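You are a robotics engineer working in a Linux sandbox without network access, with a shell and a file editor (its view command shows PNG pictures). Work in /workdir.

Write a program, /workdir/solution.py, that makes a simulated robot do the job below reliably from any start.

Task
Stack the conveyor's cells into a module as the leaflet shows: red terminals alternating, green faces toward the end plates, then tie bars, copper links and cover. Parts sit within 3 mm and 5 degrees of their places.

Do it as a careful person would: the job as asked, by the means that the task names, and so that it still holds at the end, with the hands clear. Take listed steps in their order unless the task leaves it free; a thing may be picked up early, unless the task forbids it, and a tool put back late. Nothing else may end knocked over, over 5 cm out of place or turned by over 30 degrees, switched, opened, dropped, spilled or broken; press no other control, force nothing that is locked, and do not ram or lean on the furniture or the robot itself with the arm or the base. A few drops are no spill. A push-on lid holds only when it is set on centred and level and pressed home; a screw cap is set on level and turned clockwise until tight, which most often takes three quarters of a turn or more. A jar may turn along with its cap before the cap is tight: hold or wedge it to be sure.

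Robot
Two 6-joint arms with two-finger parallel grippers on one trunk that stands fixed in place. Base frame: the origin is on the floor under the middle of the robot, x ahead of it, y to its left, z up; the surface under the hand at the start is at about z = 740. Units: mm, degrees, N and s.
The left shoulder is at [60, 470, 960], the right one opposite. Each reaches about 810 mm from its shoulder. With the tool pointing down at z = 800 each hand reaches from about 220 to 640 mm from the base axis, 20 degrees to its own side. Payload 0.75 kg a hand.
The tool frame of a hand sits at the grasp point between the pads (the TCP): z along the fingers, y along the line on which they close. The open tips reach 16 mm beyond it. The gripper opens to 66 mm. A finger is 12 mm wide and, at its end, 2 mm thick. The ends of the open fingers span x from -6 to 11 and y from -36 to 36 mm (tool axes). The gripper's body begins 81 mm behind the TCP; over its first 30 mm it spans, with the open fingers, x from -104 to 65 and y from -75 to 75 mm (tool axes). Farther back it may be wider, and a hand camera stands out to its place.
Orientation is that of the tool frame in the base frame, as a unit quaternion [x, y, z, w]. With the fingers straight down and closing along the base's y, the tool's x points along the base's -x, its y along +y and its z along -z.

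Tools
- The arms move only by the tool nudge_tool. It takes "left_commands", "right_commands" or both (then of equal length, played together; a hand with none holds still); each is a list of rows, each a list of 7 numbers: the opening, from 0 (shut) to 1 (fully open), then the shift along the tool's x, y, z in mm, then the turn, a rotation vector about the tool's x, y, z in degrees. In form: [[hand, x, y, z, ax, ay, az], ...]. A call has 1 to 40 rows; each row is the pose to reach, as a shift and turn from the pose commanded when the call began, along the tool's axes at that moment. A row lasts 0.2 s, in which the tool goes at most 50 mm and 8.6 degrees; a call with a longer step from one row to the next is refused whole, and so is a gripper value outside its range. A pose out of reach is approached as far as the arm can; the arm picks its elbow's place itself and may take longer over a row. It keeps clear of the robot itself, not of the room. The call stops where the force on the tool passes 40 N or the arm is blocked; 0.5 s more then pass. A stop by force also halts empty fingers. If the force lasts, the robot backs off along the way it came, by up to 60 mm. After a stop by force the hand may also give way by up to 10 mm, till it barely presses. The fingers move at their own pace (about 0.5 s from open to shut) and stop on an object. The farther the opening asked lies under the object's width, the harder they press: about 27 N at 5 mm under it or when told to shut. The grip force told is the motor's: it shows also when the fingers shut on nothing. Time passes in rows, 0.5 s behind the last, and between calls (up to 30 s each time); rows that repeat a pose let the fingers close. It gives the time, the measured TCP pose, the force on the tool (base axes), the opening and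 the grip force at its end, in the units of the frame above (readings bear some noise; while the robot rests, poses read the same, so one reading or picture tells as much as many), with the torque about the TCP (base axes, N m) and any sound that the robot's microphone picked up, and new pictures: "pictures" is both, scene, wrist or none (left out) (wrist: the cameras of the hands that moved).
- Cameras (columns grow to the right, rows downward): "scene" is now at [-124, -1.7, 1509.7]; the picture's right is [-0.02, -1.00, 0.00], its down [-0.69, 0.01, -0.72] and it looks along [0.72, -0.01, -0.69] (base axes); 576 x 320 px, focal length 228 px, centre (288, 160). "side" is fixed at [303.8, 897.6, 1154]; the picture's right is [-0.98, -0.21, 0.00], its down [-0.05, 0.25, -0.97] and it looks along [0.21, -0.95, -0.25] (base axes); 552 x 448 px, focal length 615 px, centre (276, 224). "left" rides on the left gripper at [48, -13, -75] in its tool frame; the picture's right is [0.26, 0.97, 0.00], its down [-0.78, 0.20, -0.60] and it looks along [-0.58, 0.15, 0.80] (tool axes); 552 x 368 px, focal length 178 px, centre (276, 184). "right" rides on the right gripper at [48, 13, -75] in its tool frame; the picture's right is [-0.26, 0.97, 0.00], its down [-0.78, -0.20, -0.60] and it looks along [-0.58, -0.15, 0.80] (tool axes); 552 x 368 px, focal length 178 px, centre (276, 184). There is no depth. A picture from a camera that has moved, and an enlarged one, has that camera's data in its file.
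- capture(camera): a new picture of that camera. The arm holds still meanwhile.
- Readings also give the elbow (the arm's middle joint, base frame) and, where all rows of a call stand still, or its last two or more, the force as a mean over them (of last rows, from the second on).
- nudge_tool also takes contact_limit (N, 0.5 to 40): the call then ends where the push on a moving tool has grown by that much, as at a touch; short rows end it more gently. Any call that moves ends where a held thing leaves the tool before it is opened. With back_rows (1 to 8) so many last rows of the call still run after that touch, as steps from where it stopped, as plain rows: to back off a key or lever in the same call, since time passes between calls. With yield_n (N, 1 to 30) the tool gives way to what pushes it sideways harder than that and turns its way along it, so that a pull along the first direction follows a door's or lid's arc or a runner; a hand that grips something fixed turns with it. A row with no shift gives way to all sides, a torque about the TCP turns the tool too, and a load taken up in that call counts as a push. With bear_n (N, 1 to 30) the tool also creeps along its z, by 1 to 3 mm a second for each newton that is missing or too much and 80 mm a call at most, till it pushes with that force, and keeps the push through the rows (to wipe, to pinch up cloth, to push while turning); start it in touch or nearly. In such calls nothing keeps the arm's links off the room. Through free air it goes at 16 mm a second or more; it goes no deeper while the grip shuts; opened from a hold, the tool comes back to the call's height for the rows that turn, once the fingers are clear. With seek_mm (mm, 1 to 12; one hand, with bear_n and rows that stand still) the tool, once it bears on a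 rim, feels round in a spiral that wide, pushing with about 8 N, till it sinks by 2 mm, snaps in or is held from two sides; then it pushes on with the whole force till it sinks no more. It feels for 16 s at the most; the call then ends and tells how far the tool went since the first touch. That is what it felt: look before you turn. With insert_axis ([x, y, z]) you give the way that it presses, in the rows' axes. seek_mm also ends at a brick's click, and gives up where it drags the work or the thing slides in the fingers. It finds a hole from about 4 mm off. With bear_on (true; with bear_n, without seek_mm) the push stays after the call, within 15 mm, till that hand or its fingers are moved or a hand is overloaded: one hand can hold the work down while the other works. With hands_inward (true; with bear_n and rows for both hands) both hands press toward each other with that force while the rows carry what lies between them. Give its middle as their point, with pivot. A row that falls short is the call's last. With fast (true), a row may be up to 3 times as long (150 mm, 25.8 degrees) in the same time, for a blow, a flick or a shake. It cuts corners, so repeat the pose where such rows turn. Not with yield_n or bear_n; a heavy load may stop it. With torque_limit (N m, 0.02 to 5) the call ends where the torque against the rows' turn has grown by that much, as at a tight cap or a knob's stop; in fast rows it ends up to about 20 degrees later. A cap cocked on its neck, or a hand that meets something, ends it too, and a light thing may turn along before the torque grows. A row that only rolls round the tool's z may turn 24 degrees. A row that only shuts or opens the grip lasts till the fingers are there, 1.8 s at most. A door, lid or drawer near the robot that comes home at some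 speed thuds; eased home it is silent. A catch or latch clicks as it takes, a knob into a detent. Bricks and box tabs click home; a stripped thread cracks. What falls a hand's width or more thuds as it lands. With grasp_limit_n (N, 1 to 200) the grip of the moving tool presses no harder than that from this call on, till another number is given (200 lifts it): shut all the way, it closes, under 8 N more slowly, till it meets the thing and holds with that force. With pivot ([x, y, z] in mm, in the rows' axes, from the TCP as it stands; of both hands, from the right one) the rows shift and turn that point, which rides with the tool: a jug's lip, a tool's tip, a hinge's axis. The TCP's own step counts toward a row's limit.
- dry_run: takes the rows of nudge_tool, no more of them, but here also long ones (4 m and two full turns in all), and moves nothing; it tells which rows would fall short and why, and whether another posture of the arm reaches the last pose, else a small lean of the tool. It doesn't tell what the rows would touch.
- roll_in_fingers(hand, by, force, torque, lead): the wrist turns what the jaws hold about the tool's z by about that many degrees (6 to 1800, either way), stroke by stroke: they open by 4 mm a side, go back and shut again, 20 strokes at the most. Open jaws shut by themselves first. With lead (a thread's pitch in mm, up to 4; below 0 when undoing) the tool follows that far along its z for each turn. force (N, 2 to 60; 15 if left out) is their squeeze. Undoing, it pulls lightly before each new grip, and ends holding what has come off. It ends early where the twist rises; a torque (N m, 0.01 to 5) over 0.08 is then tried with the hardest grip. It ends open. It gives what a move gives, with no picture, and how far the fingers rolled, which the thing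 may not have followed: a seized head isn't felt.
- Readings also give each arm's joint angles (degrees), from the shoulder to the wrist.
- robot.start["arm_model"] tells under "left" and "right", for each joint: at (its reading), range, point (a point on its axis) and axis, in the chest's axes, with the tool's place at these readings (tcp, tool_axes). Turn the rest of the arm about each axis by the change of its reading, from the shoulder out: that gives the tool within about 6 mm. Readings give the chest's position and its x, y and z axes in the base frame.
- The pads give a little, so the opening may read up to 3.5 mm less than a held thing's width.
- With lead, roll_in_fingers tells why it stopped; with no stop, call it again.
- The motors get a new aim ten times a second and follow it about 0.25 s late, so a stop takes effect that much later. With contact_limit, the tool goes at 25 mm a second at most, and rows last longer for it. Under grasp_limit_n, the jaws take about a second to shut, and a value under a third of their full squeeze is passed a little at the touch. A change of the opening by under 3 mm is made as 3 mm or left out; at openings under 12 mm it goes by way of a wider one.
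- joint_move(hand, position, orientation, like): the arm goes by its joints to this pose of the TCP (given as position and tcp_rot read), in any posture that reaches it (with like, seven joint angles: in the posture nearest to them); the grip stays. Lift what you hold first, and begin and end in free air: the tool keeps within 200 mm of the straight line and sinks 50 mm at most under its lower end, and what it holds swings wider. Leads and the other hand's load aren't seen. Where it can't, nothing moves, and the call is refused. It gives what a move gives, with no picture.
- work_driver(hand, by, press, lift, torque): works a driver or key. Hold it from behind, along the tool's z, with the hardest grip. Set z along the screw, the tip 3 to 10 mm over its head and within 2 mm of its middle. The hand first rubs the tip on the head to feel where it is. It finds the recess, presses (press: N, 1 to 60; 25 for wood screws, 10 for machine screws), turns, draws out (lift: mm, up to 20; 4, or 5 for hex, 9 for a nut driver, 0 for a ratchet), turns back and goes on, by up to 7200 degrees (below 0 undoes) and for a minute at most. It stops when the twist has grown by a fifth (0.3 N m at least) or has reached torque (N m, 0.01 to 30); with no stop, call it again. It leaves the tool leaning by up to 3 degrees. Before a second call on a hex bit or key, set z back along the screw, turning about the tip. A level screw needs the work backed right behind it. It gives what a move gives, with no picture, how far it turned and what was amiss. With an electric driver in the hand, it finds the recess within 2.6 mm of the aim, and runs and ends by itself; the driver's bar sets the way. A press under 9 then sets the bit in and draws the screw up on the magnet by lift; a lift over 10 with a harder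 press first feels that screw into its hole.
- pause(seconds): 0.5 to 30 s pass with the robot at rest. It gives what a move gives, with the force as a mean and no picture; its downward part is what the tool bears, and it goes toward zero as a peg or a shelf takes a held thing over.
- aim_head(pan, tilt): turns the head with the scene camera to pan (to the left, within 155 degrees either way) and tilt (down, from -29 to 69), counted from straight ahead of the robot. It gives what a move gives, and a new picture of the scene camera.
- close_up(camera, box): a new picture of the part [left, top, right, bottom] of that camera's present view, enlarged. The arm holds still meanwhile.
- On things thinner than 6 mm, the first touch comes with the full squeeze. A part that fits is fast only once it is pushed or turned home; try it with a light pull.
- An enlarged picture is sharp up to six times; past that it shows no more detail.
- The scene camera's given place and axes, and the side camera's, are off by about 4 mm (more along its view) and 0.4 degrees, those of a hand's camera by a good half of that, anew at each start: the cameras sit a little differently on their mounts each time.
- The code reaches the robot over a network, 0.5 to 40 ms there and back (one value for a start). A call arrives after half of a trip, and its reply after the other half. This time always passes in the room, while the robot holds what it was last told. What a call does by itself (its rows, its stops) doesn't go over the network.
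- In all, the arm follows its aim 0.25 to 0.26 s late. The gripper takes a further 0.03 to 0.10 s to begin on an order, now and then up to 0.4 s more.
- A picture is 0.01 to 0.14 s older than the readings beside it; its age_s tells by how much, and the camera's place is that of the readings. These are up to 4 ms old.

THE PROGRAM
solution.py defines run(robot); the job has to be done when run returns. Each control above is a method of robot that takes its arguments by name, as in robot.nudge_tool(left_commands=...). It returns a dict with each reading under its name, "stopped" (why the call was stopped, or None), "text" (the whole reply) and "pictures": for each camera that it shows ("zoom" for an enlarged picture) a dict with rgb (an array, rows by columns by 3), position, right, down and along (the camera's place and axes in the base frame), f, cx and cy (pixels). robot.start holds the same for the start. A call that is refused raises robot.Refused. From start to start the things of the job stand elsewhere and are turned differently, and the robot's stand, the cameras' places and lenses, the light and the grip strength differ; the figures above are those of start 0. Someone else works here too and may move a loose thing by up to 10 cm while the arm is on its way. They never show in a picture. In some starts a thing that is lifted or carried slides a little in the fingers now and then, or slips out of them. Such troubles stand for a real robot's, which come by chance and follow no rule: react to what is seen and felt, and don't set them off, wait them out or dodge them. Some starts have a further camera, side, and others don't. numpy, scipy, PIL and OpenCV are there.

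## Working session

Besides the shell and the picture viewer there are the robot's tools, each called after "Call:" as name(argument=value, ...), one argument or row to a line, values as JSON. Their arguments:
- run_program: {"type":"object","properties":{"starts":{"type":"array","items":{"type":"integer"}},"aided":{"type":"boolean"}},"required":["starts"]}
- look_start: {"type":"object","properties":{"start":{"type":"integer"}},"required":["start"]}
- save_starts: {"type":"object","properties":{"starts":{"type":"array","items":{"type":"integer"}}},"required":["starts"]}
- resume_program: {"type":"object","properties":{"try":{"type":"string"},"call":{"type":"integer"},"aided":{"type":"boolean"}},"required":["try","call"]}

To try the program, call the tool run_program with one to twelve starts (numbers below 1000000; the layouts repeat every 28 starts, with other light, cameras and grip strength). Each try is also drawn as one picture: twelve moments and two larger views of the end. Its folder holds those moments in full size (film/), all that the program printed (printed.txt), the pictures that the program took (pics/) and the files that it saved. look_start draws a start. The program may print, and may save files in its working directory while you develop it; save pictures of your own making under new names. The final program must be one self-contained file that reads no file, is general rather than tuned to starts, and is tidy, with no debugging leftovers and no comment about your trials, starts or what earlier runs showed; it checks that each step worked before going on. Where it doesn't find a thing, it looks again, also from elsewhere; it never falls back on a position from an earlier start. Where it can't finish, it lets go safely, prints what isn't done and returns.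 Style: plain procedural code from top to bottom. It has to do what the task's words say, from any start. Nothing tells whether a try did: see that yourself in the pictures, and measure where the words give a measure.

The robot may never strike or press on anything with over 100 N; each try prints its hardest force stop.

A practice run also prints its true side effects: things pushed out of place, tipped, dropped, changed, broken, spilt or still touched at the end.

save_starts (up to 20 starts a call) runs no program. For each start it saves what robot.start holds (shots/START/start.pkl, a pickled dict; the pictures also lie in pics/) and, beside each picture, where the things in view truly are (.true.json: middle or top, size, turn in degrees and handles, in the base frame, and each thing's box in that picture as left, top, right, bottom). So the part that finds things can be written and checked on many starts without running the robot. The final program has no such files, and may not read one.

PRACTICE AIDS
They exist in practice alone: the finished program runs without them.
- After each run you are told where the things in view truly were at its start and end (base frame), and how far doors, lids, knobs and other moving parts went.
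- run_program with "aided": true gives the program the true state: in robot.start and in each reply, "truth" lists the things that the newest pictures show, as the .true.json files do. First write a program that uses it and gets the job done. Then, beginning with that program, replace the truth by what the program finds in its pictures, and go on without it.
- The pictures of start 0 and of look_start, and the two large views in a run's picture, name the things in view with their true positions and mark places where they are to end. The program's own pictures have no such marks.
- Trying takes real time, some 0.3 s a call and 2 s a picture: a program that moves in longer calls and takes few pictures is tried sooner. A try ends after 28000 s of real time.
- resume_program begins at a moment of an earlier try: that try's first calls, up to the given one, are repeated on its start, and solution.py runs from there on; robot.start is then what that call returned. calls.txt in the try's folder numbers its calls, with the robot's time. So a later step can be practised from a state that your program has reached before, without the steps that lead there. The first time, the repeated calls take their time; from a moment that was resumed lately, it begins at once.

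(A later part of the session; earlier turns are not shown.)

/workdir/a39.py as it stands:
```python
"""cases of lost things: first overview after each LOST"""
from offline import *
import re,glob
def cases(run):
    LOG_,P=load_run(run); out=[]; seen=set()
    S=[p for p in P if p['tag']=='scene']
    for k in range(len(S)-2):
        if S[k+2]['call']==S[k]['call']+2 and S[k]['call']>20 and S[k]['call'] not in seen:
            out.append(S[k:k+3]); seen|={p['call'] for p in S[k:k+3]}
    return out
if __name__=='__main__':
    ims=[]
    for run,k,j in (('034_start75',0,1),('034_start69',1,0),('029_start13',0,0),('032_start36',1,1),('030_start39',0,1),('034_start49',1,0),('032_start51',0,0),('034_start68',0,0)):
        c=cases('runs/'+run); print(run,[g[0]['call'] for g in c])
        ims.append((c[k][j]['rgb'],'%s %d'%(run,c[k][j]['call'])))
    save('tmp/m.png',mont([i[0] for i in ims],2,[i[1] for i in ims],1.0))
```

```bash
cd /workdir && cat move.py
```

```text
from arm import *
from see import *
PLAY = np.array([0.17, 0.8, 0.5, 0.2, 0.27, 0.2])
SAG = np.array([0, -1.2, -0.25, 0, -0.15, 0])
JITTER = np.array([0.1, 0.13, 0.2, 0.13, 0.2, 0.13])
GIVE = np.array([0, 0.0095, 0.01, 0.02, 0.02, 0])
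SUBSETS = np.array(list(product((0, 1), repeat=6)))[1:]
LOWEST, HIGHEST, LEANS = np.array([-167, -80, 34, -167, 14, -167]), np.array([167, 65, 148, 167, 120, 167]), np.arange(-10, 45, 0.2)
MOUNT = {'left': pose((47.7, -12.6, -74.7), turn((-31.14, -23.95, 72.45))), 'right': pose((47.7, 12.6, -74.8), turn((-25.68, -33.35, 100.83)))}
ERRORS = np.r_[1, 0.7, 0.7, 2.5, 2, 2.5, 2.5, 2.5, 2.5, 0.25, 0.25, 0.25, 6, 6, 5]

class Mishap(Exception):
    """A step has not gone as planned."""

def need(condition, failure):
    if not condition:
        raise Mishap(failure)

def attempt(step, job, *arguments):
    """Runs a step, and tells whether it went through."""
    try:
        step(job, *arguments)
    except (Mishap, job.robot.Refused, np.linalg.LinAlgError) as mishap:
        print(f'{step.__name__}: {mishap}')
        return False
    return True

def new_arm(name, picture):
    """`error` holds the offsets of the six joints, of the camera's mount and of the shoulder;
    `offset` is what the last picture of the module added to them."""
    return SimpleNamespace(name=name, error=np.zeros(15), spread=np.diag(ERRORS ** 2), offset=pose(), opening=1.0, aim=None,
                           held=None, grip=None, parked=False, adrift=False, bias=SAG.copy(),
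                           lens={'f': picture['f'], 'centre': picture['centre']})

def note(job, reply):
    for arm in job.arms:
        arm.q = joints(arm.name, pose(reply[arm.name + '_position'], Rotation.from_quat(reply[arm.name + '_tcp_rot']).as_matrix()))
        arm.gap = reply[arm.name + '_finger_gap']
        if arm.held:
            arm.held.pose = tool(arm) @ arm.grip
    job.reply = reply

def tool(arm, q=None, error=None):
    """Where the tool truly is."""
    q, error = arm.q if q is None else q, arm.error if error is None else error
    return arm.offset @ pose(error[12:]) @ chain(arm.name, q + error[:6])

def camera(arm, q=None, error=None):
    error = arm.error if error is None else error
    return tool(arm, q, error) @ moved(MOUNT[arm.name], error[6:12])

def reading_for(arm, T):
    return joints(arm.name, pose(-arm.error[12:]) @ inv(arm.offset) @ T) - arm.error[:6]

def slopes(arm):
    """The tool's step for a degree of each joint."""
    T, *others = tool(arm, arm.q + np.vstack([np.zeros(6), 0.01 * np.eye(6)]))
    return np.array([difference(other, T) / 0.01 for other in others]).T

def strain(q):
    """Below 0 where the joints have room to spare at these readings; else by how many degrees they lack it."""
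    return np.maximum(LOWEST - q, q - HIGHEST).max(-1)

def too_heavy(q, weight):
    """Whether the shoulder, which then still holds and lowers the arm, is too weak to raise it at these readings."""
    _, a, b, roll, bend, _ = np.radians(q).T
    elbow = 60 * np.cos(a) + 300 * np.sin(a)
    wrist = elbow + 300 * np.sin(a + b)
    tip = wrist + 205 * (np.cos(bend) * np.sin(a + b) + np.sin(bend) * np.cos(roll) * np.cos(a + b))
    return (7.85 * elbow + 8.73 * wrist + (2.84 + weight) * tip).T > 11300

def load(arm):
    return arm.held.kind.weight if arm.held else 0

def slipped(arm):
    return arm.held is not None and arm.gap < arm.grasp.width - 5

def adapt(arm, change):
    """Corrects the joints' sag by what a move has shown. More than friction explains means that the commanded pose has drifted."""
    arm.adrift |= (np.abs(arm.bias + change - SAG) > 2 * PLAY).any()
    arm.bias = np.clip(arm.bias + change, SAG - 1.5 * PLAY, SAG + 1.5 * PLAY)

def centres(arm, path):
    """The commands under which the joints rest at the readings of a path, midway in their friction."""
    rise = [chain(arm.name, path + e)[..., 2, 3] - chain(arm.name, path)[..., 2, 3] for e in np.eye(6)]
    return path + arm.bias + load(arm) * GIVE * np.transpose(rise)

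def jump(job, arm, q):
    """Goes to the readings q by the joints; this also fixes the pose that the arm is told. Tells whether it went."""
    if arm.adrift:
        arm.bias, arm.adrift = SAG.copy(), False
    T = chain(arm.name, centres(arm, q))
    try:
        note(job, job.robot.joint_move(hand=arm.name, position=T[:3, 3].tolist(), orientation=Rotation.from_matrix(T[:3, :3]).as_quat().tolist(),
                                       like=np.insert(q, 2, 0).tolist()))
    except job.robot.Refused:
        arm.aim = chain(arm.name, arm.q) if arm.aim is None else arm.aim
        return False
    arm.aim = T
    return True

def send(job, arm, commands):
    """Plays joint commands as rows, adding rows where a step is too long."""
    aims = [arm.aim]
    for T in chain(arm.name, np.array(commands)):
        step = difference(T, aims[-1])
        parts = int(max(np.linalg.norm(step[:3]) / 49, np.linalg.norm(step[3:]) / 8.4)) + 1
        aims += [moved(aims[-1], step * (k + 1) / parts) for k in range(parts)]
    for first in range(1, len(aims), 40):
        steps = [inv(arm.aim) @ T for T in aims[first:first + 40]]
        rows = [np.r_[arm.opening, step[:3, 3], rotvec(step[:3, :3])].tolist() for step in steps]
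        note(job, job.robot.nudge_tool(**{arm.name + '_commands': rows}))
        arm.aim = aims[first + len(rows) - 1]
        arm.adrift |= 'out of reach' in job.reply['text']
        if job.reply['stopped']:
            print('STOP', tool(arm)[:3, 3], arm.q, arm.gap)  #dbg
            for each in job.arms:
                each.aim, each.adrift = chain(each.name, each.q), True
        need(not slipped(arm), 'the part has slipped out of the fingers')
        need(not job.reply['stopped'], job.reply['stopped'])

def posture(arm, T, low, high):
    """Readings for a tool pose, leaned about the foot of what is held as far as the reach and the shoulder's bounds demand."""
    pivot = (T @ arm.grip if arm.held else T)[:3, 3]
    q = reading_for(arm, pose(pivot, turn(np.outer(LEANS, unit(np.cross(pivot - shoulder(arm.name), Z))))) @ pose(-pivot) @ T)
    best = q[(np.maximum(strain(q) - 2, 0) + np.abs(np.clip(q[:, 1], low, high) - q[:, 1]) + 0.2 * np.abs(LEANS)).argmin()]
    best[1] = np.clip(best[1], low, high)
    return np.clip(best, LOWEST - 3, HIGHEST + 3)

def through(arm, start, poses, highs):
    """Readings from those at the start through tool poses. At each, the shoulder angle stays under its high if it can."""
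    path = [start]
    for T, high in zip(poses, highs):
        low = path[-1][1] if too_heavy(path[-1], load(arm)) else -90
        path.append(posture(arm, T, low, max(low, high)))

def straight(arm, start, T, high):
    A = tool(arm, start)
    step = difference(T, A)
    shares = np.linspace(0, 1, int(np.linalg.norm(step[:3]) / 12) + 2)[1:]
    return through(arm, start, [moved(A, share * step) for share in shares], [high] * len(shares))

def paced(arm, path, speed):
    """Readings along a path, one for each row, slow at both ends."""
    T = chain(arm.name, path)
    turns = np.linalg.norm(rotvec(T[1:, :3, :3] @ T[:-1, :3, :3].transpose(0, 2, 1)), axis=1)
    rows = np.r_[0, np.cumsum(np.maximum(np.linalg.norm(np.diff(T[:, :3, 3], axis=0), axis=1) / (0.2 * speed), turns / 7.5))]
    count = int(rows[-1] + min(rows[-1], 2) + 0.98)
    pace = np.minimum(np.minimum(np.arange(count), np.arange(count)[::-1]) + 1, 3)
    return np.transpose([np.interp(np.cumsum(pace) / max(pace.sum(), 1) * rows[-1], rows, column) for column in path.T])

def pauses(arm, path):
    """The rows of a path after which the held thing has come a short way, shortest if that is broadside on."""
    feet, ends = tool(arm, path) @ arm.grip, np.c_[arm.held.kind.boxes[0], (1, 1)].T * [[1], [1], [0], [1]]
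    steps = (np.linalg.inv(feet[:-1]) @ feet[1:] @ ends - ends)[:, :3] / [[80], [36], [70]]
    return np.flatnonzero(np.diff(np.cumsum(np.linalg.norm(steps, axis=1).max(1)) // 1)) + 1

def follow(job, arm, legs, speed, learn=True, watch=None):
    """Moves along paths of readings, leading each joint by its sag and friction, and lets the joints come to rest.
    Till the last path, a shoulder that is heavily laden is braced against sinking. At each pause, `watch` gets the readings that are due."""
    rows, before = [paced(arm, leg, speed) for leg in legs], arm.q
    path = np.vstack([*rows, legs[-1][-1]])
    braced = too_heavy(path, load(arm) + 1) & (np.arange(len(path)) < len(path) - len(rows[-1]) - 1) & (load(arm) > 0)
    commands, way, anchor, rest = [], np.zeros(6), arm.q, centres(arm, path)
    for q, centre, brace in zip(path, rest, braced):
        going = np.abs(q - anchor) > 0.12
        way, anchor = np.where(going, np.sign(q - anchor), way), np.where(going, q, anchor)
        if brace:
            way[1] = 0 if going[1] and way[1] > 0 else -2
        commands.append(centre + way * PLAY)
    arm.parked, done = False, 0
    for row in pauses(arm, path) if watch else ():
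        send(job, arm, commands[done:row + 1])
        watch(path[row])
        done = row + 1
    send(job, arm, commands[done:] + [commands[-1], rest[-1]])
    LOG.append(('glide', arm.name, before, path[-1], commands[-1], way, arm.q, arm.held and arm.held.kind.name, arm.bias.copy(), job.reply[arm.name + '_force'], learn))  #dbg
    if learn:
        adapt(arm, 0.4 * np.clip(path[-1] - arm.q, -1, 1) * (np.abs(path[-1] - before) > 0.6))

def glide(job, arm, *goals, speed=80, learn=True, high=90):
    legs = [[arm.q]]
    for T in goals:
        legs.append(straight(arm, legs[-1][-1], T, high))
    follow(job, arm, legs[1:], speed, learn)

def hunt(job, arm, T, point, tolerance, tries=10):
    """Brings the tool to T in small steps of few joints, till the miss at `point` is within tolerance along each axis.
    A miss in height is counted along the way on which the shoulder alone would lower the point. Gives the miss in mm."""
    stuck, A = np.zeros(6), lever(point - T[:3, 3])
    drop = A @ slopes(arm)[:, 1]
    A[:2] -= np.outer(drop[:2] / drop[2], A[2])
    A /= np.array(tolerance)[:, None]
    for count in range(tries + 1):
        miss, J = A @ difference(T, tool(arm)), A @ slopes(arm)
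        if miss @ miss < 1.5 + 0.2 * count or count == tries:
            print('  hunt', count, miss * tolerance)  #dbg
            return np.linalg.norm((miss * tolerance)[:3])
        steps = np.linalg.pinv(J * SUBSETS[:, None]) @ miss * SUBSETS
        steps /= np.maximum(np.abs(steps).max(1, keepdims=True) / 2, 1)
        cost = ((steps @ J.T - miss) ** 2).sum(1) + SUBSETS @ ((J * JITTER) ** 2).sum(0) + 0.1 * (steps ** 2).sum(1)
        cost[(steps[:, 1] < 0) & too_heavy(arm.q, load(arm)) | (strain(arm.q + steps) > max(4, strain(arm.q)))] = np.inf
        step = steps[cost.argmin()]
        before, rest = arm.q, centres(arm, arm.q + step)
        command = rest + np.sign(step) * (PLAY + stuck * JITTER)
        send(job, arm, [command, command, rest])
        LOG.append(('hunt', arm.name, before, before + step, command, np.sign(step), arm.q, arm.held and arm.held.kind.name, arm.bias.copy(), job.reply[arm.name + '_force'], True))  #dbg
        stuck = np.where(step != 0, (stuck + 0.5) * (np.abs(arm.q - before) < 0.3 * np.abs(step)), stuck)
        adapt(arm, 0.25 * np.clip(before + step - arm.q, -0.6, 0.6))

def set_gap(job, arm, gap):
    arm.opening = gap / 66
    note(job, job.robot.nudge_tool(**{arm.name + '_commands': [[arm.opening, 0, 0, 0, 0, 0, 0]]}))

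def close_up(job, name, view, points, margin):
    """An enlarged picture of the part of a camera's view that holds the points."""
    uv = project(view, points)
    lo, hi = np.maximum(uv.min(0) - margin, 0), np.minimum(uv.max(0) + margin, 2 * view['centre'])
    if (hi - lo < 20).any():
        lo, hi = np.zeros(2), 2 * view['centre']
    return as_picture(job.robot.close_up(camera=name, box=np.r_[lo, hi].round().tolist())['pictures']['zoom'])

def wrist_picture(job, arm, points, margin=20):
    """A picture of the points by the hand's camera, with the fingers masked."""
    eye = camera(arm)
    pic = close_up(job, arm.name, {**arm.lens, 'pose': eye}, points, margin)
    slope = np.array([difference(camera(arm, error=arm.error + 0.1 * e), eye) / 0.1 for e in np.eye(15)]).T
    pic.update(pose=eye, doubt=slope @ arm.spread @ slope.T + spread(1, 0.3))
    mask = np.zeros(pic['rgb'].shape[:2], np.uint8)
    for side in (-1, 1):
        uv = project(pic, apply(tool(arm), finger(side, arm.gap))).clip(-9000, 9000).astype(np.int32)
        for lower, upper in zip(uv, uv[1:]):
            cv2.fillConvexPoly(mask, cv2.convexHull(np.vstack([lower, upper])), 1)
    pic['mask'] = cv2.distanceTransform(1 - mask, cv2.DIST_L2, 3) < 0.025 * pic['f']
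    keep(arm.name, pic, q=arm.q, gap=arm.gap, tool=tool(arm), error=arm.error, held=arm.held and (arm.held.kind.name, arm.grip), things=[(t.kind.name, t.pose) for t in job.things])  #dbg
    return pic

def scene_pictures(job, middles, width):
    """Enlarged pictures by the scene camera, each about `width` mm wide at one of the points."""
    pics, (right, down) = [], job.scene['pose'][:3, :2].T
    for middle in middles:
        pic = close_up(job, 'scene', job.scene, middle + width * np.outer((-1, 1), 0.5 * right + 0.2 * down), 0)
        pic.update(pose=job.scene['pose'], doubt=job.scene['doubt'])
        keep('scene', pic, things=[(t.kind.name, t.pose) for t in job.things])  #dbg
        pics.append(pic)
    return pics

def group(things, origin):
    """Several things as one model about `origin`."""
    edges = np.vstack([placed(looks(thing.kind, thing.pose).edges, inv(origin) @ thing.pose) for thing in things])
    return SimpleNamespace(edges=edges, boxes=np.vstack([np.sort(apply(inv(origin) @ thing.pose, thing.kind.boxes), 1) for thing in things]))

def best_fit(pics, model, guess, cov, others=(), rounds=5):
    """Fits from several starts until two agree on the best pose."""
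    results, draws = [], np.random.default_rng(1).normal(size=(rounds, 6)) @ np.linalg.cholesky(cov).T
    for k in range(rounds):
        results.append(fit(pics, model, moved(guess, 0.8 * draws[k] * (k > 0)), cov, others))
        results.sort(key=lambda result: -result[1])
        if k and results[1][1] > max(0.5, results[0][1] - 0.02):
            break
    return results[0]

def outline(thing):
    return apply(thing.pose, thing.kind.edges[::5, :3])
```

```bash
cd /workdir && cat plan.py
```

```text
from move import *
CORNER, GRID, MARGINS, CLEARANCE = np.array([0, -1100]), (1000, 1900), (1, 6, 18), 23

def grasps(width, room, low, across=0, leans=45, rolls=(0,), yaws=(0,), shift=0, seats=True, price=0):
    """For each hold on a part, with the fingertips down to `low`, the ways to take it. The tool comes to `reach` in the part's frame;
    if that is askew, the part turns in line with the pads as they shut, which gives `hold`. The first way is the straight one."""
    for flip, lean in product((0, 180), np.arange(-leans, leans + 1, 7.5)):
        R = turn(across * Z) @ turn(lean * Y) @ turn(flip * Z) @ DOWN
        touch = shift * X + Z * (low + 6.4 * abs(R[2, 0]) - 4 * R[2, 2])
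        hold = pose(touch - R @ (0, 0, 12), R)
        slant = np.degrees(np.arccos(-(R @ MOUNT['left'][:3, 2])[2]))
        cost = price + (lean / 30) ** 2 + (slant / 50) ** 4 + abs(shift) / 10
        yield [SimpleNamespace(reach=pose(touch, turn((yaw + across) * Z) @ turn(roll * X) @ turn(-across * Z)) @ pose(-touch) @ hold, hold=hold, width=width,
                               gap=room + (width + 13 * np.sin(np.radians(abs(yaw)))) / np.cos(np.radians(yaw)), seats=seats,
                               yaw=abs(yaw), cost=cost + (roll / 5) ** 2 + (yaw / (5 if across else 8)) ** 2) for roll, yaw in product(rolls, yaws)]

def meets(kind, points, margin):
    return ((points[:, None] > kind.body[:, 0] - margin) & (points[:, None] < kind.body[:, 1] + margin)).all(2).any()

def overlap(kind, hold):
    """How far the fingertips reach below a part's top."""
    return kind.body[:, 1, 2].max() - apply(hold, (0, 0, 16))[2]

def equip(kind, weight, ease, *sets, hinges=()):
    """Gives a kind its weight in N, how far the fingers open to leave it in its seat, its holds, those ways to take it
    on which neither the open fingers nor the hand meet it, and the pinches by which it is stood up again if it has toppled."""
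    kind.weight, kind.ease, kind.holds, kind.grasps = weight, ease, [], []
    kind.hinges = [SimpleNamespace(**vars(ways[0]), index=~index) for index, ways in enumerate(ways for group in hinges for ways in group)]
    for straight_way, *others in (ways for group in sets for ways in group):
        if not meets(kind, apply(straight_way.hold, shell(HAND_BOXES[:3], 8)), 5):
            for way in [straight_way] + [way for way in others if not meets(kind, apply(way.reach, finger_points(way.gap)), 0.5)]:
                way.index = len(kind.holds)
                kind.grasps.append(way)
            kind.holds.append(straight_way)

ROLLS, YAWS = (0, -5, 5, -10, 10), (0, -10, 10, -20, 20, -30, 30, -40, 40, -50, 50)
equip(CELL, 7.3, 4.5, *(grasps(26.5, 18, low, leans=60, rolls=ROLLS, yaws=YAWS[:5], price=price) for low, price in ((42, 0), (50, 1), (60, 2.5), (76, 5))),
      hinges=[grasps(5.8, 14, 96, 90, 75, shift=x) for x in (-56, 56)])
equip(PLATE, 4.7, 10, grasps(8, 20, 100, leans=60, rolls=YAWS[:5], yaws=YAWS[:9]), grasps(22, 11.5, 109, 90, 75, seats=False), hinges=[grasps(22, 11.5, 107, 90, 75)])
equip(BAR, 1, 9, grasps(16, 12, 3.5, yaws=YAWS[:5]))
equip(LINK, 0.1, 7, grasps(20, 12, 1.2, yaws=YAWS[:3]), grasps(10, 12, 2.4, 90, 30, seats=False))
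equip(COVER, 1.5, 14, grasps(18.4, 20, 24.5, rolls=ROLLS, yaws=YAWS[:7]),
      *(grasps(18.4, 14, 24.5, leans=52.5, rolls=ROLLS[:1] + ROLLS[3:], yaws=YAWS, shift=shift, seats=False) for shift in (-28, 28)))

def relief(job, things):
    """Height maps of the things and the furniture, one for each of MARGINS by which they are widened."""
    blocks = [(T, box) for T, boxes in [(thing.pose, thing.kind.body) for thing in things] + job.furniture for box in boxes]
    blocks = [apply(T, list(product(*box.T))) for T, box in blocks]
    height = np.full(GRID, TABLE, np.float32)
    for corners in sorted(blocks, key=lambda corners: corners[:, 2].max()):
        cv2.fillConvexPoly(height, cv2.convexHull(np.rint(corners[:, :2] - CORNER)[:, ::-1].astype(np.int32)), corners[:, 2].max())
    return [cv2.dilate(height, np.ones((2 * margin + 1,) * 2)) for margin in MARGINS]

def headroom(height, poses, points):
    """For each pose, how far the points in its frame stay above a height map."""
    room = np.zeros(len(poses))
    for k in range(0, len(poses), 500):
        x, y, z = (poses[k:k + 500, :3] @ np.c_[points, np.ones(len(points))].T).transpose(1, 0, 2)
        room[k:k + 500] = (z - height[np.clip(x - CORNER[0] + 0.5, 0, GRID[0] - 1).astype(int), np.clip(y - CORNER[1] + 0.5, 0, GRID[1] - 1).astype(int)]).min(1)
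    return room

def backed(T, distance):
    """Tool poses drawn back, midway between straight up and along the fingers."""
    return pose(distance * unit(Z - T[..., :3, 2])) @ T

def trouble(arm, poses, gaps, ground, rise=25):
    """How awkward tool poses, and a rise from them, are for want of reach and room; infinite where they are impossible."""
    worst = np.maximum(strain(reading_for(arm, poses)), strain(reading_for(arm, lifted(poses, rise))))
    cost = np.where(worst < 0, (np.clip(worst + 14, 0, 14) / 11) ** 2, np.inf)
    for gap in set(gaps):
        fingers = finger_points(gap)
        for points, margin, needed, price in (HAND_POINTS, 1, 5, np.inf), (HAND_POINTS, 2, 15, 1), (fingers, 0, -1.5, np.inf), (fingers, 0, 0.3, 4), (fingers, 1, 0.3, 1):
            index = np.flatnonzero((cost < np.inf) & (gaps == gap))
            room = headroom(ground[margin], poses[index], points)
            if price == np.inf:
                room = np.minimum(room, headroom(ground[margin], backed(poses[index], 35), points))
            cost[index[room < needed]] += price
    return cost

def exposure(job, points):
    """Above 0 for points near the table's front edge, over which a part that topples may fall."""
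    return np.maximum(job.table[0, 0] + 90 - apply(inv(job.base.pose), points)[:, 0], 0) / 30

def spots(job, thing, ground):
    """Free places where a thing can be set down for a new grip."""
    lo, hi = job.table
    poses = np.array([job.base.pose @ pose((x, y, 0), turn(yaw * Z)) for x in np.arange(-179, hi[0], 20) for y in np.arange(lo[1], hi[1], 30)
                      for yaw in range(0, 360, 30)])
    ends = thing.kind.edges[:, :2].max(0) + 4
    foot = shell([((*-ends, 0), (*ends, 0))], 16)
    local = (inv(job.base.pose) @ poses)[:, :2] @ np.c_[foot, np.ones(len(foot))].T
    on_table, on_floor = ((local.min(2) > lo) & (local.max(2) < hi)).all(1), (np.abs(local - [[0], [15]]).max(2) < (74, 155)).all(1)
    poses = np.concatenate([poses[on_table], lifted(poses[on_floor], FLOOR)])
    poses = poses[headroom(ground[2], poses, foot) > -1]
    if thing.kind is CELL:
        poses = np.concatenate([poses, job.lanes[headroom(ground[1], job.lanes, foot) > -30]])
    return poses[np.linalg.norm(poses[:, :2, 3] - thing.pose[:2, 3], axis=1) > 30]

def column(arm, q, low, capped):
    """Readings from q straight up, as far as they go. The shoulder angle stays over `low`; if capped, it does not grow."""
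    foot, path = arm.grip if arm.held else pose(), [q]
    for T in lifted(tool(arm, q), np.arange(12, 330, 12)):
        q = posture(arm, T, low, q[1] if capped else 90)
        if np.linalg.norm((tool(arm, q) @ foot - T @ foot)[:3, 3]) > 12 + len(path):
            break
        path.append(q)

def crossing(arm, a, b, timing):
    """A way between two readings on which the tool turns about the vertical, in the part of the way given by `timing`;
    failing that, the plain one by the joints."""
    shares = np.linspace(0, 1, int(np.abs(b - a).max() / 2) + 8)
    plain, shares = a + np.outer(shares, b - a), np.interp(shares, timing, (0, 1))
    T = chain(arm.name, plain)
    change = T[-1, :3, :3] @ T[0, :3, :3].T
    yaw = np.degrees(np.arctan2(change[1, 0] - change[0, 1], change[0, 0] + change[1, 1]))
    for yaw in (yaw, yaw - np.copysign(360, yaw)):
        R = turn(np.outer(shares, yaw * Z)) @ turn(np.outer(shares, rotvec(turn(-yaw * Z) @ change))) @ T[0, :3, :3]
        path = joints(arm.name, pose(T[:, :3, 3] + 200 * (R - T[:, :3, :3])[:, :, 2], R))
        if np.abs(np.diff(path, axis=0)).max() < 20 and np.abs(path).max() < 171:
            return np.clip(path, LOWEST - 3, HIGHEST + 3)
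    return plain

def tucks(arm, q):
    """Ways to swing the tool round the wrist till the shoulder can raise the arm again."""
    T = chain(arm.name, q)
    wrist = apply(T, (0, 0, -200))
    for side in (-1, 1):
        path = joints(arm.name, pose(wrist, turn(np.outer(np.arange(0, 150, 3), side * Z))) @ pose(-wrist) @ T)
        path = path[:np.argmin(too_heavy(path, load(arm) + 1)) + 1]
        if len(path) > 1 and strain(path).max() < 2 and np.abs(np.diff(path, axis=0)).max() < 20:
            yield path

def bulk(arm):
    """Points on the hand and on what it holds."""
    return np.vstack([HAND_POINTS, finger_points(arm.gap)[::2]] + ([apply(arm.grip, shell(arm.held.kind.body, 20))] if arm.held else []))

def corners(arm, poses):
    """Where two opposite corners of the held thing, or of the fingers, lie in plan at tool poses."""
    ends = apply(arm.grip, arm.held.kind.body[0]) if arm.held else np.outer((-30, 30), Y)
    return poses[..., :2, :] @ np.c_[ends, (1, 1)].T

def apart(a, b):
    return np.linalg.norm(a - b, axis=-2).max(-1)

def clearance(arm, poses, ground, every=1):
    """The headroom of the hand and its load along paths of poses. At their ends, where they are slow, the first of two height maps counts."""
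    places, points = corners(arm, poses), bulk(arm)[::every]
    slow = np.minimum(apart(places, places[..., :1, :, :]), apart(places, places[..., -1:, :, :])) < 14
    room = np.zeros(slow.shape)
    room[slow], room[~slow] = headroom(ground[0], poses[slow], points), headroom(ground[1], poses[~slow], points)
    return room

def uphill(paths, weight):
    """By how many degrees paths of readings would have the shoulder rise where it is too weak for that."""
    heavy = too_heavy(paths, weight)
    return (np.maximum(-np.diff(paths[..., 1]), 0) * (heavy[..., :-1] | heavy[..., 1:])).sum(-1)

def bent(arm, path, ground, weight):
    """A level path bent sideways and turned on the way, so that it leads round what stands high. The bends are found by sampling."""
    shares, draws = np.linspace(0, 1, 40), np.random.default_rng(3).normal(size=(12, 120, 4, 3))
    T = tool(arm, np.transpose([np.interp(shares, np.linspace(0, 1, len(path)), angles) for angles in path.T]))
    blend = np.transpose([np.interp(shares, (0, 0.1, 0.35, 0.65, 0.9, 1), knot) for knot in np.eye(6)[1:-1]])
    feet, best = (T @ arm.grip)[:, :3, 3], np.array([np.full((4, 3), size) for size in (-45, 0, 45)])
    for draw in draws:
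        bends = np.concatenate([best, best.mean(0) + (best.std(0) + 3) * draw])
        steps = blend @ bends
        poses = pose(feet + steps * (1, 1, 0), turn((steps[..., 2:] * Z).reshape(-1, 3)).reshape(*steps.shape, 3)) @ pose(-feet) @ T
        paths, places = reading_for(arm, poses.reshape(-1, 4, 4)).reshape(len(bends), -1, 6), corners(arm, poses)
        faults = np.maximum(strain(paths) - max(strain(path).max(), -2), 0).sum(1) + np.maximum(np.abs(np.diff(paths, axis=1)) - 12, 0).sum((1, 2))
        costs = np.clip(CLEARANCE - clearance(arm, poses, ground, 4), 0, 30).sum(1) + 10 * faults + 30 * uphill(paths, weight)
        costs += (apart(places[:, 1:], places[:, :-1]) ** 2).sum(1) / 100
        best = bends[np.argsort(costs)[:12]]
    return paths[costs.argmin()]

def route(arm, start, end, ground, weight, timing=(0, 1), bend=False):
    """The lowest way up, level over two height maps and down between two readings: the room that it leaves, and its legs."""
    heavy = too_heavy(np.array([start, end]), weight)
    low, tuck = start[1] if heavy[0] else -90, heavy[0] and end[1] < start[1] - 1
    columns = [column(arm, start, low, heavy.any()), column(arm, end, -90, heavy[1]) if tuck else column(arm, end, low, heavy.any())]
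    heights, best = [np.maximum.accumulate(tool(arm, path)[:, 2, 3]) for path in columns], (-np.inf, None)
    for level in np.arange(min(h[0] for h in heights), max(h[-1] for h in heights) + 20, 20):
        up, down = (path[:np.searchsorted(h, level - 1) + 1] for path, h in zip(columns, heights))
        for aside in tucks(arm, up[-1]) if tuck else [up[-1:]]:
            overs = [crossing(arm, aside[-1], down[-1], timing)]
            if bend and clearance(arm, tool(arm, overs[0][[0, -1]]), ground).min() > CLEARANCE - 2:
                overs.append(bent(arm, overs[0], ground, weight))
            for over in overs:
                room = clearance(arm, tool(arm, np.vstack([aside, over])), ground).min()
                if room > best[0] + 1 and best[0] < CLEARANCE - 2 and uphill(over, weight) < 1 and np.abs(np.diff(over, axis=0)).max() < 20 and strain(over).max() < 4:
                    best = room, [up, aside, over, down[::-1]]
        if best[0] > CLEARANCE - 2:
            break
    return best

def route_cost(arm, start, end, ground, weight):
    """What a route costs for its want of room and, with a part that can topple, for its length and for how high it has to start."""
    room, legs = route(arm, start, end, ground, weight)
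    if room < 8:
        return np.inf
    return max(CLEARANCE - 4 - room, 0) + bool(arm.held.kind.hinges) * (len(legs[2]) / 60 + max((tool(arm, legs[2][0]) @ arm.grip)[2, 3] - BELT - 70, 0) / 40)

def stretch(A, B):
    """How far the ends of a cell-sized part go between poses."""
    turned = np.arccos(np.clip((A[..., :3, 0] * B[..., :3, 0]).sum(-1), -1, 1))
    return np.linalg.norm((A - B)[..., :2, 3], axis=-1) + 75 * turned

def dipped(arm, legs, ground):
    """A route let down to the height maps on either side of its highest point, so that what slips has not far to fall:
    the room that it leaves, and its legs."""
    flat, ends = np.vstack(legs), np.cumsum([len(leg) for leg in legs])
    poses, over = tool(arm, flat), slice(ends[0], ends[2])
    levels, places = poses[:, 2, 3], corners(arm, poses)
    run = np.r_[0, np.cumsum(apart(places[1:], places[:-1]))]
    needed = np.r_[levels[0], np.zeros(len(flat) - 2), levels[-1]]
    needed[over] = levels[over] - clearance(arm, poses[over], ground) + CLEARANCE
    hump = np.minimum(np.maximum.accumulate(needed), np.maximum.accumulate(needed[::-1])[::-1])
    hump = (hump - np.maximum(np.abs(run - run[:, None]) - 10, 0)).max(1)
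    crest = np.where(np.arange(len(flat)) <= needed.argmax(), needed.argmax(), -1)
    poses = pose(np.outer(np.minimum(hump - levels, 0), Z)) @ poses
    path = through(arm, flat[0], poses[1:], np.where(too_heavy(flat, load(arm) + 1), flat[:, 1], 90)[crest[1:]])
    sound = np.abs(np.diff(path, axis=0)).max() < 20 and np.abs(path[-1] - flat[-1]).max() < 2
    return clearance(arm, tool(arm, path[over]), ground).min() if sound else -np.inf, np.split(path, ends[:-1])

def hazard(job, arm, room, legs):
    """How risky a laden route is, by its want of room and by how far the load would fall, the more so near the table's edge."""
    feet = (tool(arm, np.vstack([paced(arm, leg, 100) for leg in legs])) @ arm.grip)[:, :3, 3]
    return np.sum((feet[:, 2] - TABLE) * (1 + exposure(job, feet))) / 100 + 5 * max(CLEARANCE - 4 - room, 0)

def slide(arm, start, goal):
    """Readings on which the held thing is drawn to a goal just over what it stands on. Where the shoulder is too weak for that,
    the thing touches down and so relieves it."""
    A = tool(arm, start)
    step = difference(lifted(goal, 10) @ inv(arm.grip), A)
    return np.array([posture(arm, moved(A, share * step), -90, 90) for share in np.linspace(0, 1, int(np.linalg.norm(step[:3]) / 12) + 3)])

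def free_slide(arm, path, level, height):
    """Whether the held thing stays upright on a path, and would meet nothing there that is higher than a lane's rails."""
    poses = tool(arm, path[2:])
    feet = poses @ arm.grip
    return feet[:, 2, 2].min() > 0.997 and headroom(height, pose(np.outer(level + 9 - feet[:, 2, 3], Z)) @ poses, bulk(arm)).min() > 0

def rate(arm, places, holds, gaps, ground, weight, rise=25):
    """For each place and hold: the trouble, the shoulder's angle, and the least angle at which a way from there may end."""
    poses = (places[:, None] @ np.array([hold.hold for hold in holds])).reshape(-1, 4, 4)
    q = reading_for(arm, lifted(poses, 10))
    least = np.where(too_heavy(q, weight), q[:, 1] + 2, -99)
    return np.reshape([trouble(arm, poses, np.tile(gaps, len(places)), ground, rise), q[:, 1], least], (3, len(places), -1))

def cheapest(targets, least):
    """For each hold and each of its least angles, the lowest cost among the rated targets with so large an angle."""
    costs = []
    for (cost, angle, _), bounds in zip(targets.transpose(2, 0, 1), least.T):
        order = np.argsort(-angle)
        costs.append(np.minimum.accumulate(np.r_[np.inf, cost[order]])[np.searchsorted(-angle[order], -bounds)])
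    return np.transpose(costs)

def rising(kind, T):
    """The poses through which a part that leans or lies is tipped back onto its foot."""
    angle = np.degrees(np.arctan2(*T[2, 1:3]))
    foot = T @ inv(tipped(kind, pose(), angle))
    return np.array([tipped(kind, foot, part) for part in np.linspace(angle, 0, 10)])

def swing(stages, hold, slip):
    """The tool's poses for the stages of a rising thing, which meanwhile turns between the pads by `slip` degrees."""
    touch = apply(hold, (0, 0, 12))
    return stages @ pose(touch, turn(np.outer(np.linspace(0, slip, len(stages)), X))) @ pose(-touch) @ hold

def plan_rise(job, thing):
    """The easiest way to stand a toppled thing up again, as a leg of a plan."""
    stages, best, ground = rising(thing.kind, thing.pose), SimpleNamespace(cost=np.inf), relief(job, apart_from(job.things, thing))
    crowded = headroom(ground[0], stages[-1:], shell(thing.kind.body, 12))[0] < -30
    for arm, way, slip in product(job.arms, thing.kind.hinges, range(-60, 61, 15)):
        poses = swing(stages, way.hold, slip)
        q = reading_for(arm, poses)
        if strain(q).max() < 0 and np.abs(np.diff(q, axis=0)).max() < 40 and poses[-1, 2, 2] < -0.25:
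            cost = 8 + 20 * crowded + trouble(arm, poses, np.full(len(poses), way.gap), ground).max() + (slip / 30) ** 2 + poses[0, 2, 2] * 2 + 2
            cost += 10 * (too_heavy(q[1:], thing.kind.weight / 2) & (np.diff(q[:, 1]) < 0)).mean() + 3 * thing.failures.count((arm.name, way.index))
            if cost < best.cost:
                best = SimpleNamespace(cost=cost, arm=arm, grasp=way, goal=stages[-1], last=False, slip=slip)
    return best

def plan(job, thing, slot, things, later=(), shunned=()):
    """The cheapest way of a thing among the things to a slot, by up to three stops where it is gripped anew.
    With things that come `later`, it makes a stop before they come, which keeps out of what is `shunned`.
    Gives the first leg: the whole cost, the arm, the grasp, where the thing goes, and whether that is its seat."""
    ground = relief(job, apart_from(things, thing))
    coming = relief(job, apart_from(things, thing) + later) if later else ground
    ways, holds, weight, source, starts = thing.kind.grasps, thing.kind.holds, thing.kind.weight + 0.5, thing.pose, []
    for arm in job.arms:
        if arm.held is thing:
            holds = holds + [SimpleNamespace(**{**vars(arm.grasp), 'hold': inv(arm.grip), 'index': len(holds)})]
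            source, starts = arm.source, [(arm, holds[-1], 0, arm.q, holds[-1].hold)]
            break
        reaches = thing.pose @ np.array([way.reach for way in ways])
        costs = trouble(arm, reaches, np.array([way.gap for way in ways]), ground)
        costs += 6 * (headroom(ground[0], reaches @ np.linalg.inv([way.hold for way in ways]), shell(thing.kind.body, 25)) < -35)
        costs += [4 + way.cost + 2 * thing.failures.count((arm.name, way.index)) for way in ways]
        starts += [(arm, way, cost, q, way.hold) for way, cost, q in zip(ways, costs, reading_for(arm, reaches)) if cost < np.inf]

    def first_leg(places, targets, last):
        along, across, up = np.abs(apply(inv(source), places[:, :3, 3])).T
        drags = np.where((along < 260) & (across < (6 if source[2, 3] > BELT - 5 else 120)) & (up < 3) & (not last), 3 + across / 30, np.inf)
        legs, best = [], SimpleNamespace(cost=np.inf)
        for arm, way, cost, q, hold in starts:
            total, angle, _ = targets[arm is job.arms[1]][:, :, way.index]
            extras, total = [0], total + stretch(places, thing.pose) / (40 if arm.held is thing else 300) * (not last)
            if too_heavy(q, weight):
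                in_line = places[:, :3, 0] @ (source @ way.reach @ inv(hold))[:3, 0] > 0.9
                extras = q[1] / 30 + 14 * (angle < q[1] + 2), np.where(in_line, drags, np.inf)
            for dragged, costs in enumerate(cost + total + extra for extra in extras):
                legs += [(costs[k], arm, way, q, hold, places[k], dragged) for k in np.argsort(costs)[:max(12, 200 // len(starts)):4] if costs[k] < np.inf]
        for cost, arm, way, q, hold, place, dragged in sorted(legs, key=lambda leg: leg[0])[:80]:
            if cost > best.cost - 0.5:
                break
            laden = SimpleNamespace(**{**vars(arm), 'held': thing, 'grip': inv(hold), 'gap': way.width})
            if not dragged:
                cost += route_cost(laden, q, reading_for(arm, lifted(place, 25) @ hold), ground[1:], weight)
            if cost < best.cost and (not dragged or free_slide(laden, slide(laden, q, place), place[2, 3], ground[1])):
                best = SimpleNamespace(cost=cost, arm=arm, grasp=way, goal=place, last=last, dragged=dragged, task=(slot, things, later, shunned))
        return best
    prices, gaps, eased = np.transpose([(hold.cost, hold.gap, hold.width + thing.kind.ease) for hold in holds])
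    seating = [rate(arm, slot.seats, holds, eased, coming, weight, max(25, *slot.entries)) for arm in job.arms]
    for rated in seating:
        rated[0] = 1.5 * rated[0] + np.where([hold.seats for hold in holds], prices, np.inf) + np.arange(len(slot.seats))[:, None] * 0.3 * (thing.kind is CELL)
    best = SimpleNamespace(cost=np.inf) if later else first_leg(slot.seats, seating, True)
    if best.cost > 9 and starts and len(stops := spots(job, thing, coming)):
        there, targets = [rate(arm, stops, holds, gaps, coming, weight) for arm in job.arms], seating
        detours = (stretch(stops[:, None], slot.homes).min(1) - stretch(thing.pose, slot.homes).min()) / 300 + exposure(job, stops[:, :3, 3]) ** 2
        for _ in range(3):
            rest = np.min([(rated[0] + 4 + prices + cheapest(aims, rated[2])).min(1) for rated, aims in zip(there, targets)], 0)
            onward = [np.stack([rated[0] + (rest + detours)[:, None], *rated[1:]]) for rated in there]
            targets = [np.concatenate(both, 1) for both in zip(seating, onward)]
        free = headroom(relief(job, list(shunned))[0], stops, thing.kind.edges[::10, :3]) > -60
        best = min(best, first_leg(stops[free], [rated[:, free] for rated in onward], False), key=lambda leg: leg.cost)
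    return best

def way_to(job, arm, T, high=90):
    """The route of the hand and what it holds up, over everything and down to T: the room that it leaves, and its legs."""
    low = arm.q[1] if too_heavy(arm.q, load(arm)) and reading_for(arm, T)[1] > arm.q[1] - 4 else -90
    end, maps = posture(arm, T, low, max(low, high)), relief(job, apart_from(job.things, arm.held))
    tall = bool(arm.held and arm.held.kind.hinges)
    for ground in maps[1:], maps[1:2] * 2:
        ways = [route(arm, arm.q, end, ground, load(arm), timing, tall) for timing in ((0, 1), (0, 0.45), (0.45, 1))[:1 + 2 * tall]]
        if max(room for room, _ in ways) > 0:
            break
    ways = [way for way in ways if way[0] > -5]
    need(ways, 'there is no free way for the hand')
    if tall:
        ways += [dipped(arm, legs, ground) for _, legs in ways]
        print('  routes', [(round(r), round(hazard(job, arm, r, l))) if r > -99 else None for r, l in ways])  #dbg
        ways.sort(key=lambda way: hazard(job, arm, *way))
    room, legs = ways[0]; print('  travel', arm.name, round(room, 0), np.array([legs[0][0], legs[2][0], legs[2][-1], legs[3][-1]])[:, [1, 2, 4]].round().tolist(), 'TUCK' * (len(legs[1]) > 1))  #dbg
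    return ways[0]

def travel(job, arm, T):
    if arm.adrift and not arm.held:
        glide(job, arm, lifted(tool(arm), 40))
        jump(job, arm, arm.q)
    follow(job, arm, way_to(job, arm, T)[1], 200)

def park_pose(arm):
    return pose((200, -740 * SIDE[arm.name], 1080), DOWN)

def park(job, arm):
    if not arm.parked:
        arm.offset = pose()
        travel(job, arm, park_pose(arm))
        arm.parked = True

def make_room(job, arm):
    """Gets the other arm out of the way."""
    park(job, *apart_from(job.arms, arm))
```

```bash
cd /workdir && cat a42.py && cat a44.py && cat sub.py && cat simall.sh && cat sm.sh && ls runs | tail -20
```

```text
"""track_down on recorded losses"""
import os; os.chdir('/workdir')
from a39 import *
import find as F
for run,k,kind,at,yaw in (('034_start75',0,CELL,(384,-134),None),('034_start69',1,CELL,(343,261),None),('029_start13',0,CELL,(382,253),None),('032_start36',1,PLATE,(654,-45),None),('034_start49',1,CELL,(542,152),None),('032_start51',0,CELL,(529,112),None),('034_start49',0,CELL,(406,165),None),('034_start69',0,PLATE,(460,-63),None),('032_start36',0,CELL,(340,328),None)):
    LOG_,P=load_run('runs/'+run); pics=cases('runs/'+run)[k]
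    job=load_job('runs/'+run,'end'); job.misses=[]
    prev=[p for p in P if p['call']<pics[0]['call'] and p['tag']!='scene'][-1]
    T=min((T for n,T in prev['things'] if n==kind.name),key=lambda T:np.linalg.norm(T[:2,3]-at)).copy()
    if run=='034_start75': T=pose((0,0,0),turn(-20*Z))@T
    T[:2,3]=at; thing=part(kind,T,1); job.lost=[thing]; job.stack=job.stack[:sum(np.abs((U-job.base.pose)[:2,3]).max()<120 and U[2,3]>760 and U[2,3]<770 for n,U in pics[0]['things'])]
    job.things=[job.base]+[part(KINDS[n],U) for n,U in pics[0]['things'][1:]]
    t=time.time(); print(run,kind.name,at); F.track_down(job,pics,thing); print('   %.1fs'%(time.time()-t))
    if not job.lost:
        p=max(pics,key=lambda p:-np.abs(project(p,thing.pose[:3,3]+[0,0,20])-np.array(p['rgb'].shape[1::-1])/2).max())
        im=overlay(p,kind,thing.pose,solids(job.things[:-1]),im=p['rgb'].copy()); c=np.clip(project(p,thing.pose[:3,3]+[0,0,20]).astype(int)-(130,110),0,np.array(im.shape[1::-1])-(260,200))
        globals().setdefault('ims',[]).append((im[c[1]:c[1]+200,c[0]:c[0]+260].copy(),run))
save('tmp/m.png',mont([i[0] for i in ims],4,[i[1] for i in ims],1.2))
"""cell placing statistics"""
import re,sys,glob,numpy as np
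np.set_printoptions(suppress=True,precision=1,linewidth=200)
def vec(l): return np.array(re.findall(r'\[([^\]]*)\]',l)[-1].split(),float)
rows=[]
for f in sorted(sum((glob.glob('runs/%s_start*/out.txt'%r) for r in sys.argv[1:]),[])):
    k=0; out=[]; L=open(f).read().splitlines()
    for i,l in enumerate(L):
        if l.startswith('== s') and l[4].isdigit(): k=int(re.findall(r'\d+',l)[0])
        if l.startswith('PLAN'): arm=l.split()[1]; downs=[]
        if l.startswith('  down'): downs.append(vec(l))
        if l.startswith('  RESULT cell') and downs:
            oth=[vec(m)[1] for m in L[i+1:i+4] if m.startswith('    other')]
            r=vec(l); rows.append((k,arm=='l',downs[-1][1],r[1],len(downs),*(oth+[np.nan]*3)[:3])); out.append('%s%d d%.1f r%.1f o%s'%(arm,len(downs),downs[-1][1],r[1],','.join('%.1f'%o for o in oth[:2])))
    print(f[5:16],' | '.join(out))
R=np.array(rows)
for a in (0,1):
    S=R[R[:,1]==a]; print('left' if a else 'right',len(S),'down %.2f+-%.2f'%(S[:,2].mean(),S[:,2].std()),'result %.2f+-%.2f'%(S[:,3].mean(),S[:,3].std()),'r-d %.2f+-%.2f'%((S[:,3]-S[:,2]).mean(),(S[:,3]-S[:,2]).std()))
for k in range(1,9):
    S=R[R[:,0]==k]; print(k,np.nanmean(S[:,2:],0))
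def sub(f,*pairs):
    s=open(f).read()
    for a,b in pairs:
        assert a in s,(f,a); s=s.replace(a,b)
    open(f,'w').write(s)
#!/bin/sh
# simall.sh "seeds" "starts"
A=""; B=""; n=0
for seed in $1; do for s in ${2:-0 1 4 5 6 7 8 9 10 11 12 13 14 15 16 17 18 19 21 22 23 24 25 26}; do n=$((n+1)); if [ $((n%2)) = 0 ]; then A="$A $s:$seed"; else B="$B $s:$seed"; fi; done; done
python3 sim.py $A > tmp/sA.txt 2>&1 & python3 sim.py $B > tmp/sB.txt 2>&1; wait
cat tmp/sA.txt tmp/sB.txt | sort -t' ' -k2 -V > tmp/sAll.txt
#!/bin/sh
# sm.sh run start : condensed log
grep -E '^==|PLAN|RESULT|STOP|>>|LOST|FOUND|FAILED|not seen|Error|Not done|carry:|TUCK|NO PLAN|^[a-z_]+: ' runs/$1_start$2/out.txt | sed -E 's/ \{.*//; s/ wall.*//; s/  +/ /g; s/travel (left|right).*TUCK/TUCK/' | cut -c1-110 | awk '/^==/{printf "\n%s %s:", $2, $4; next} /^PLAN/{sub(/PLAN/,""); sub(/ (cell|end plate|tie bar|copper link|cover) \[.*/,""); printf "%s;", $0; next} /RESULT/{sub(/.*RESULT [a-z ]*/,""); printf " R %s;", $0; next} />>/{n++; if(n<4||!/out of reach/) printf "\n   %s\n", $0; next} {printf " {%s}", $0}' | cut -c1-${3:-700}
echo
034_start54
034_start60
034_start64
034_start68
034_start69
034_start75
035_start69
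036_start49
036_start51
036_start68
036_start69
037_start69
038_start12
038_start13
038_start36
038_start39
038_start49
038_start51
038_start68
038_start69
```

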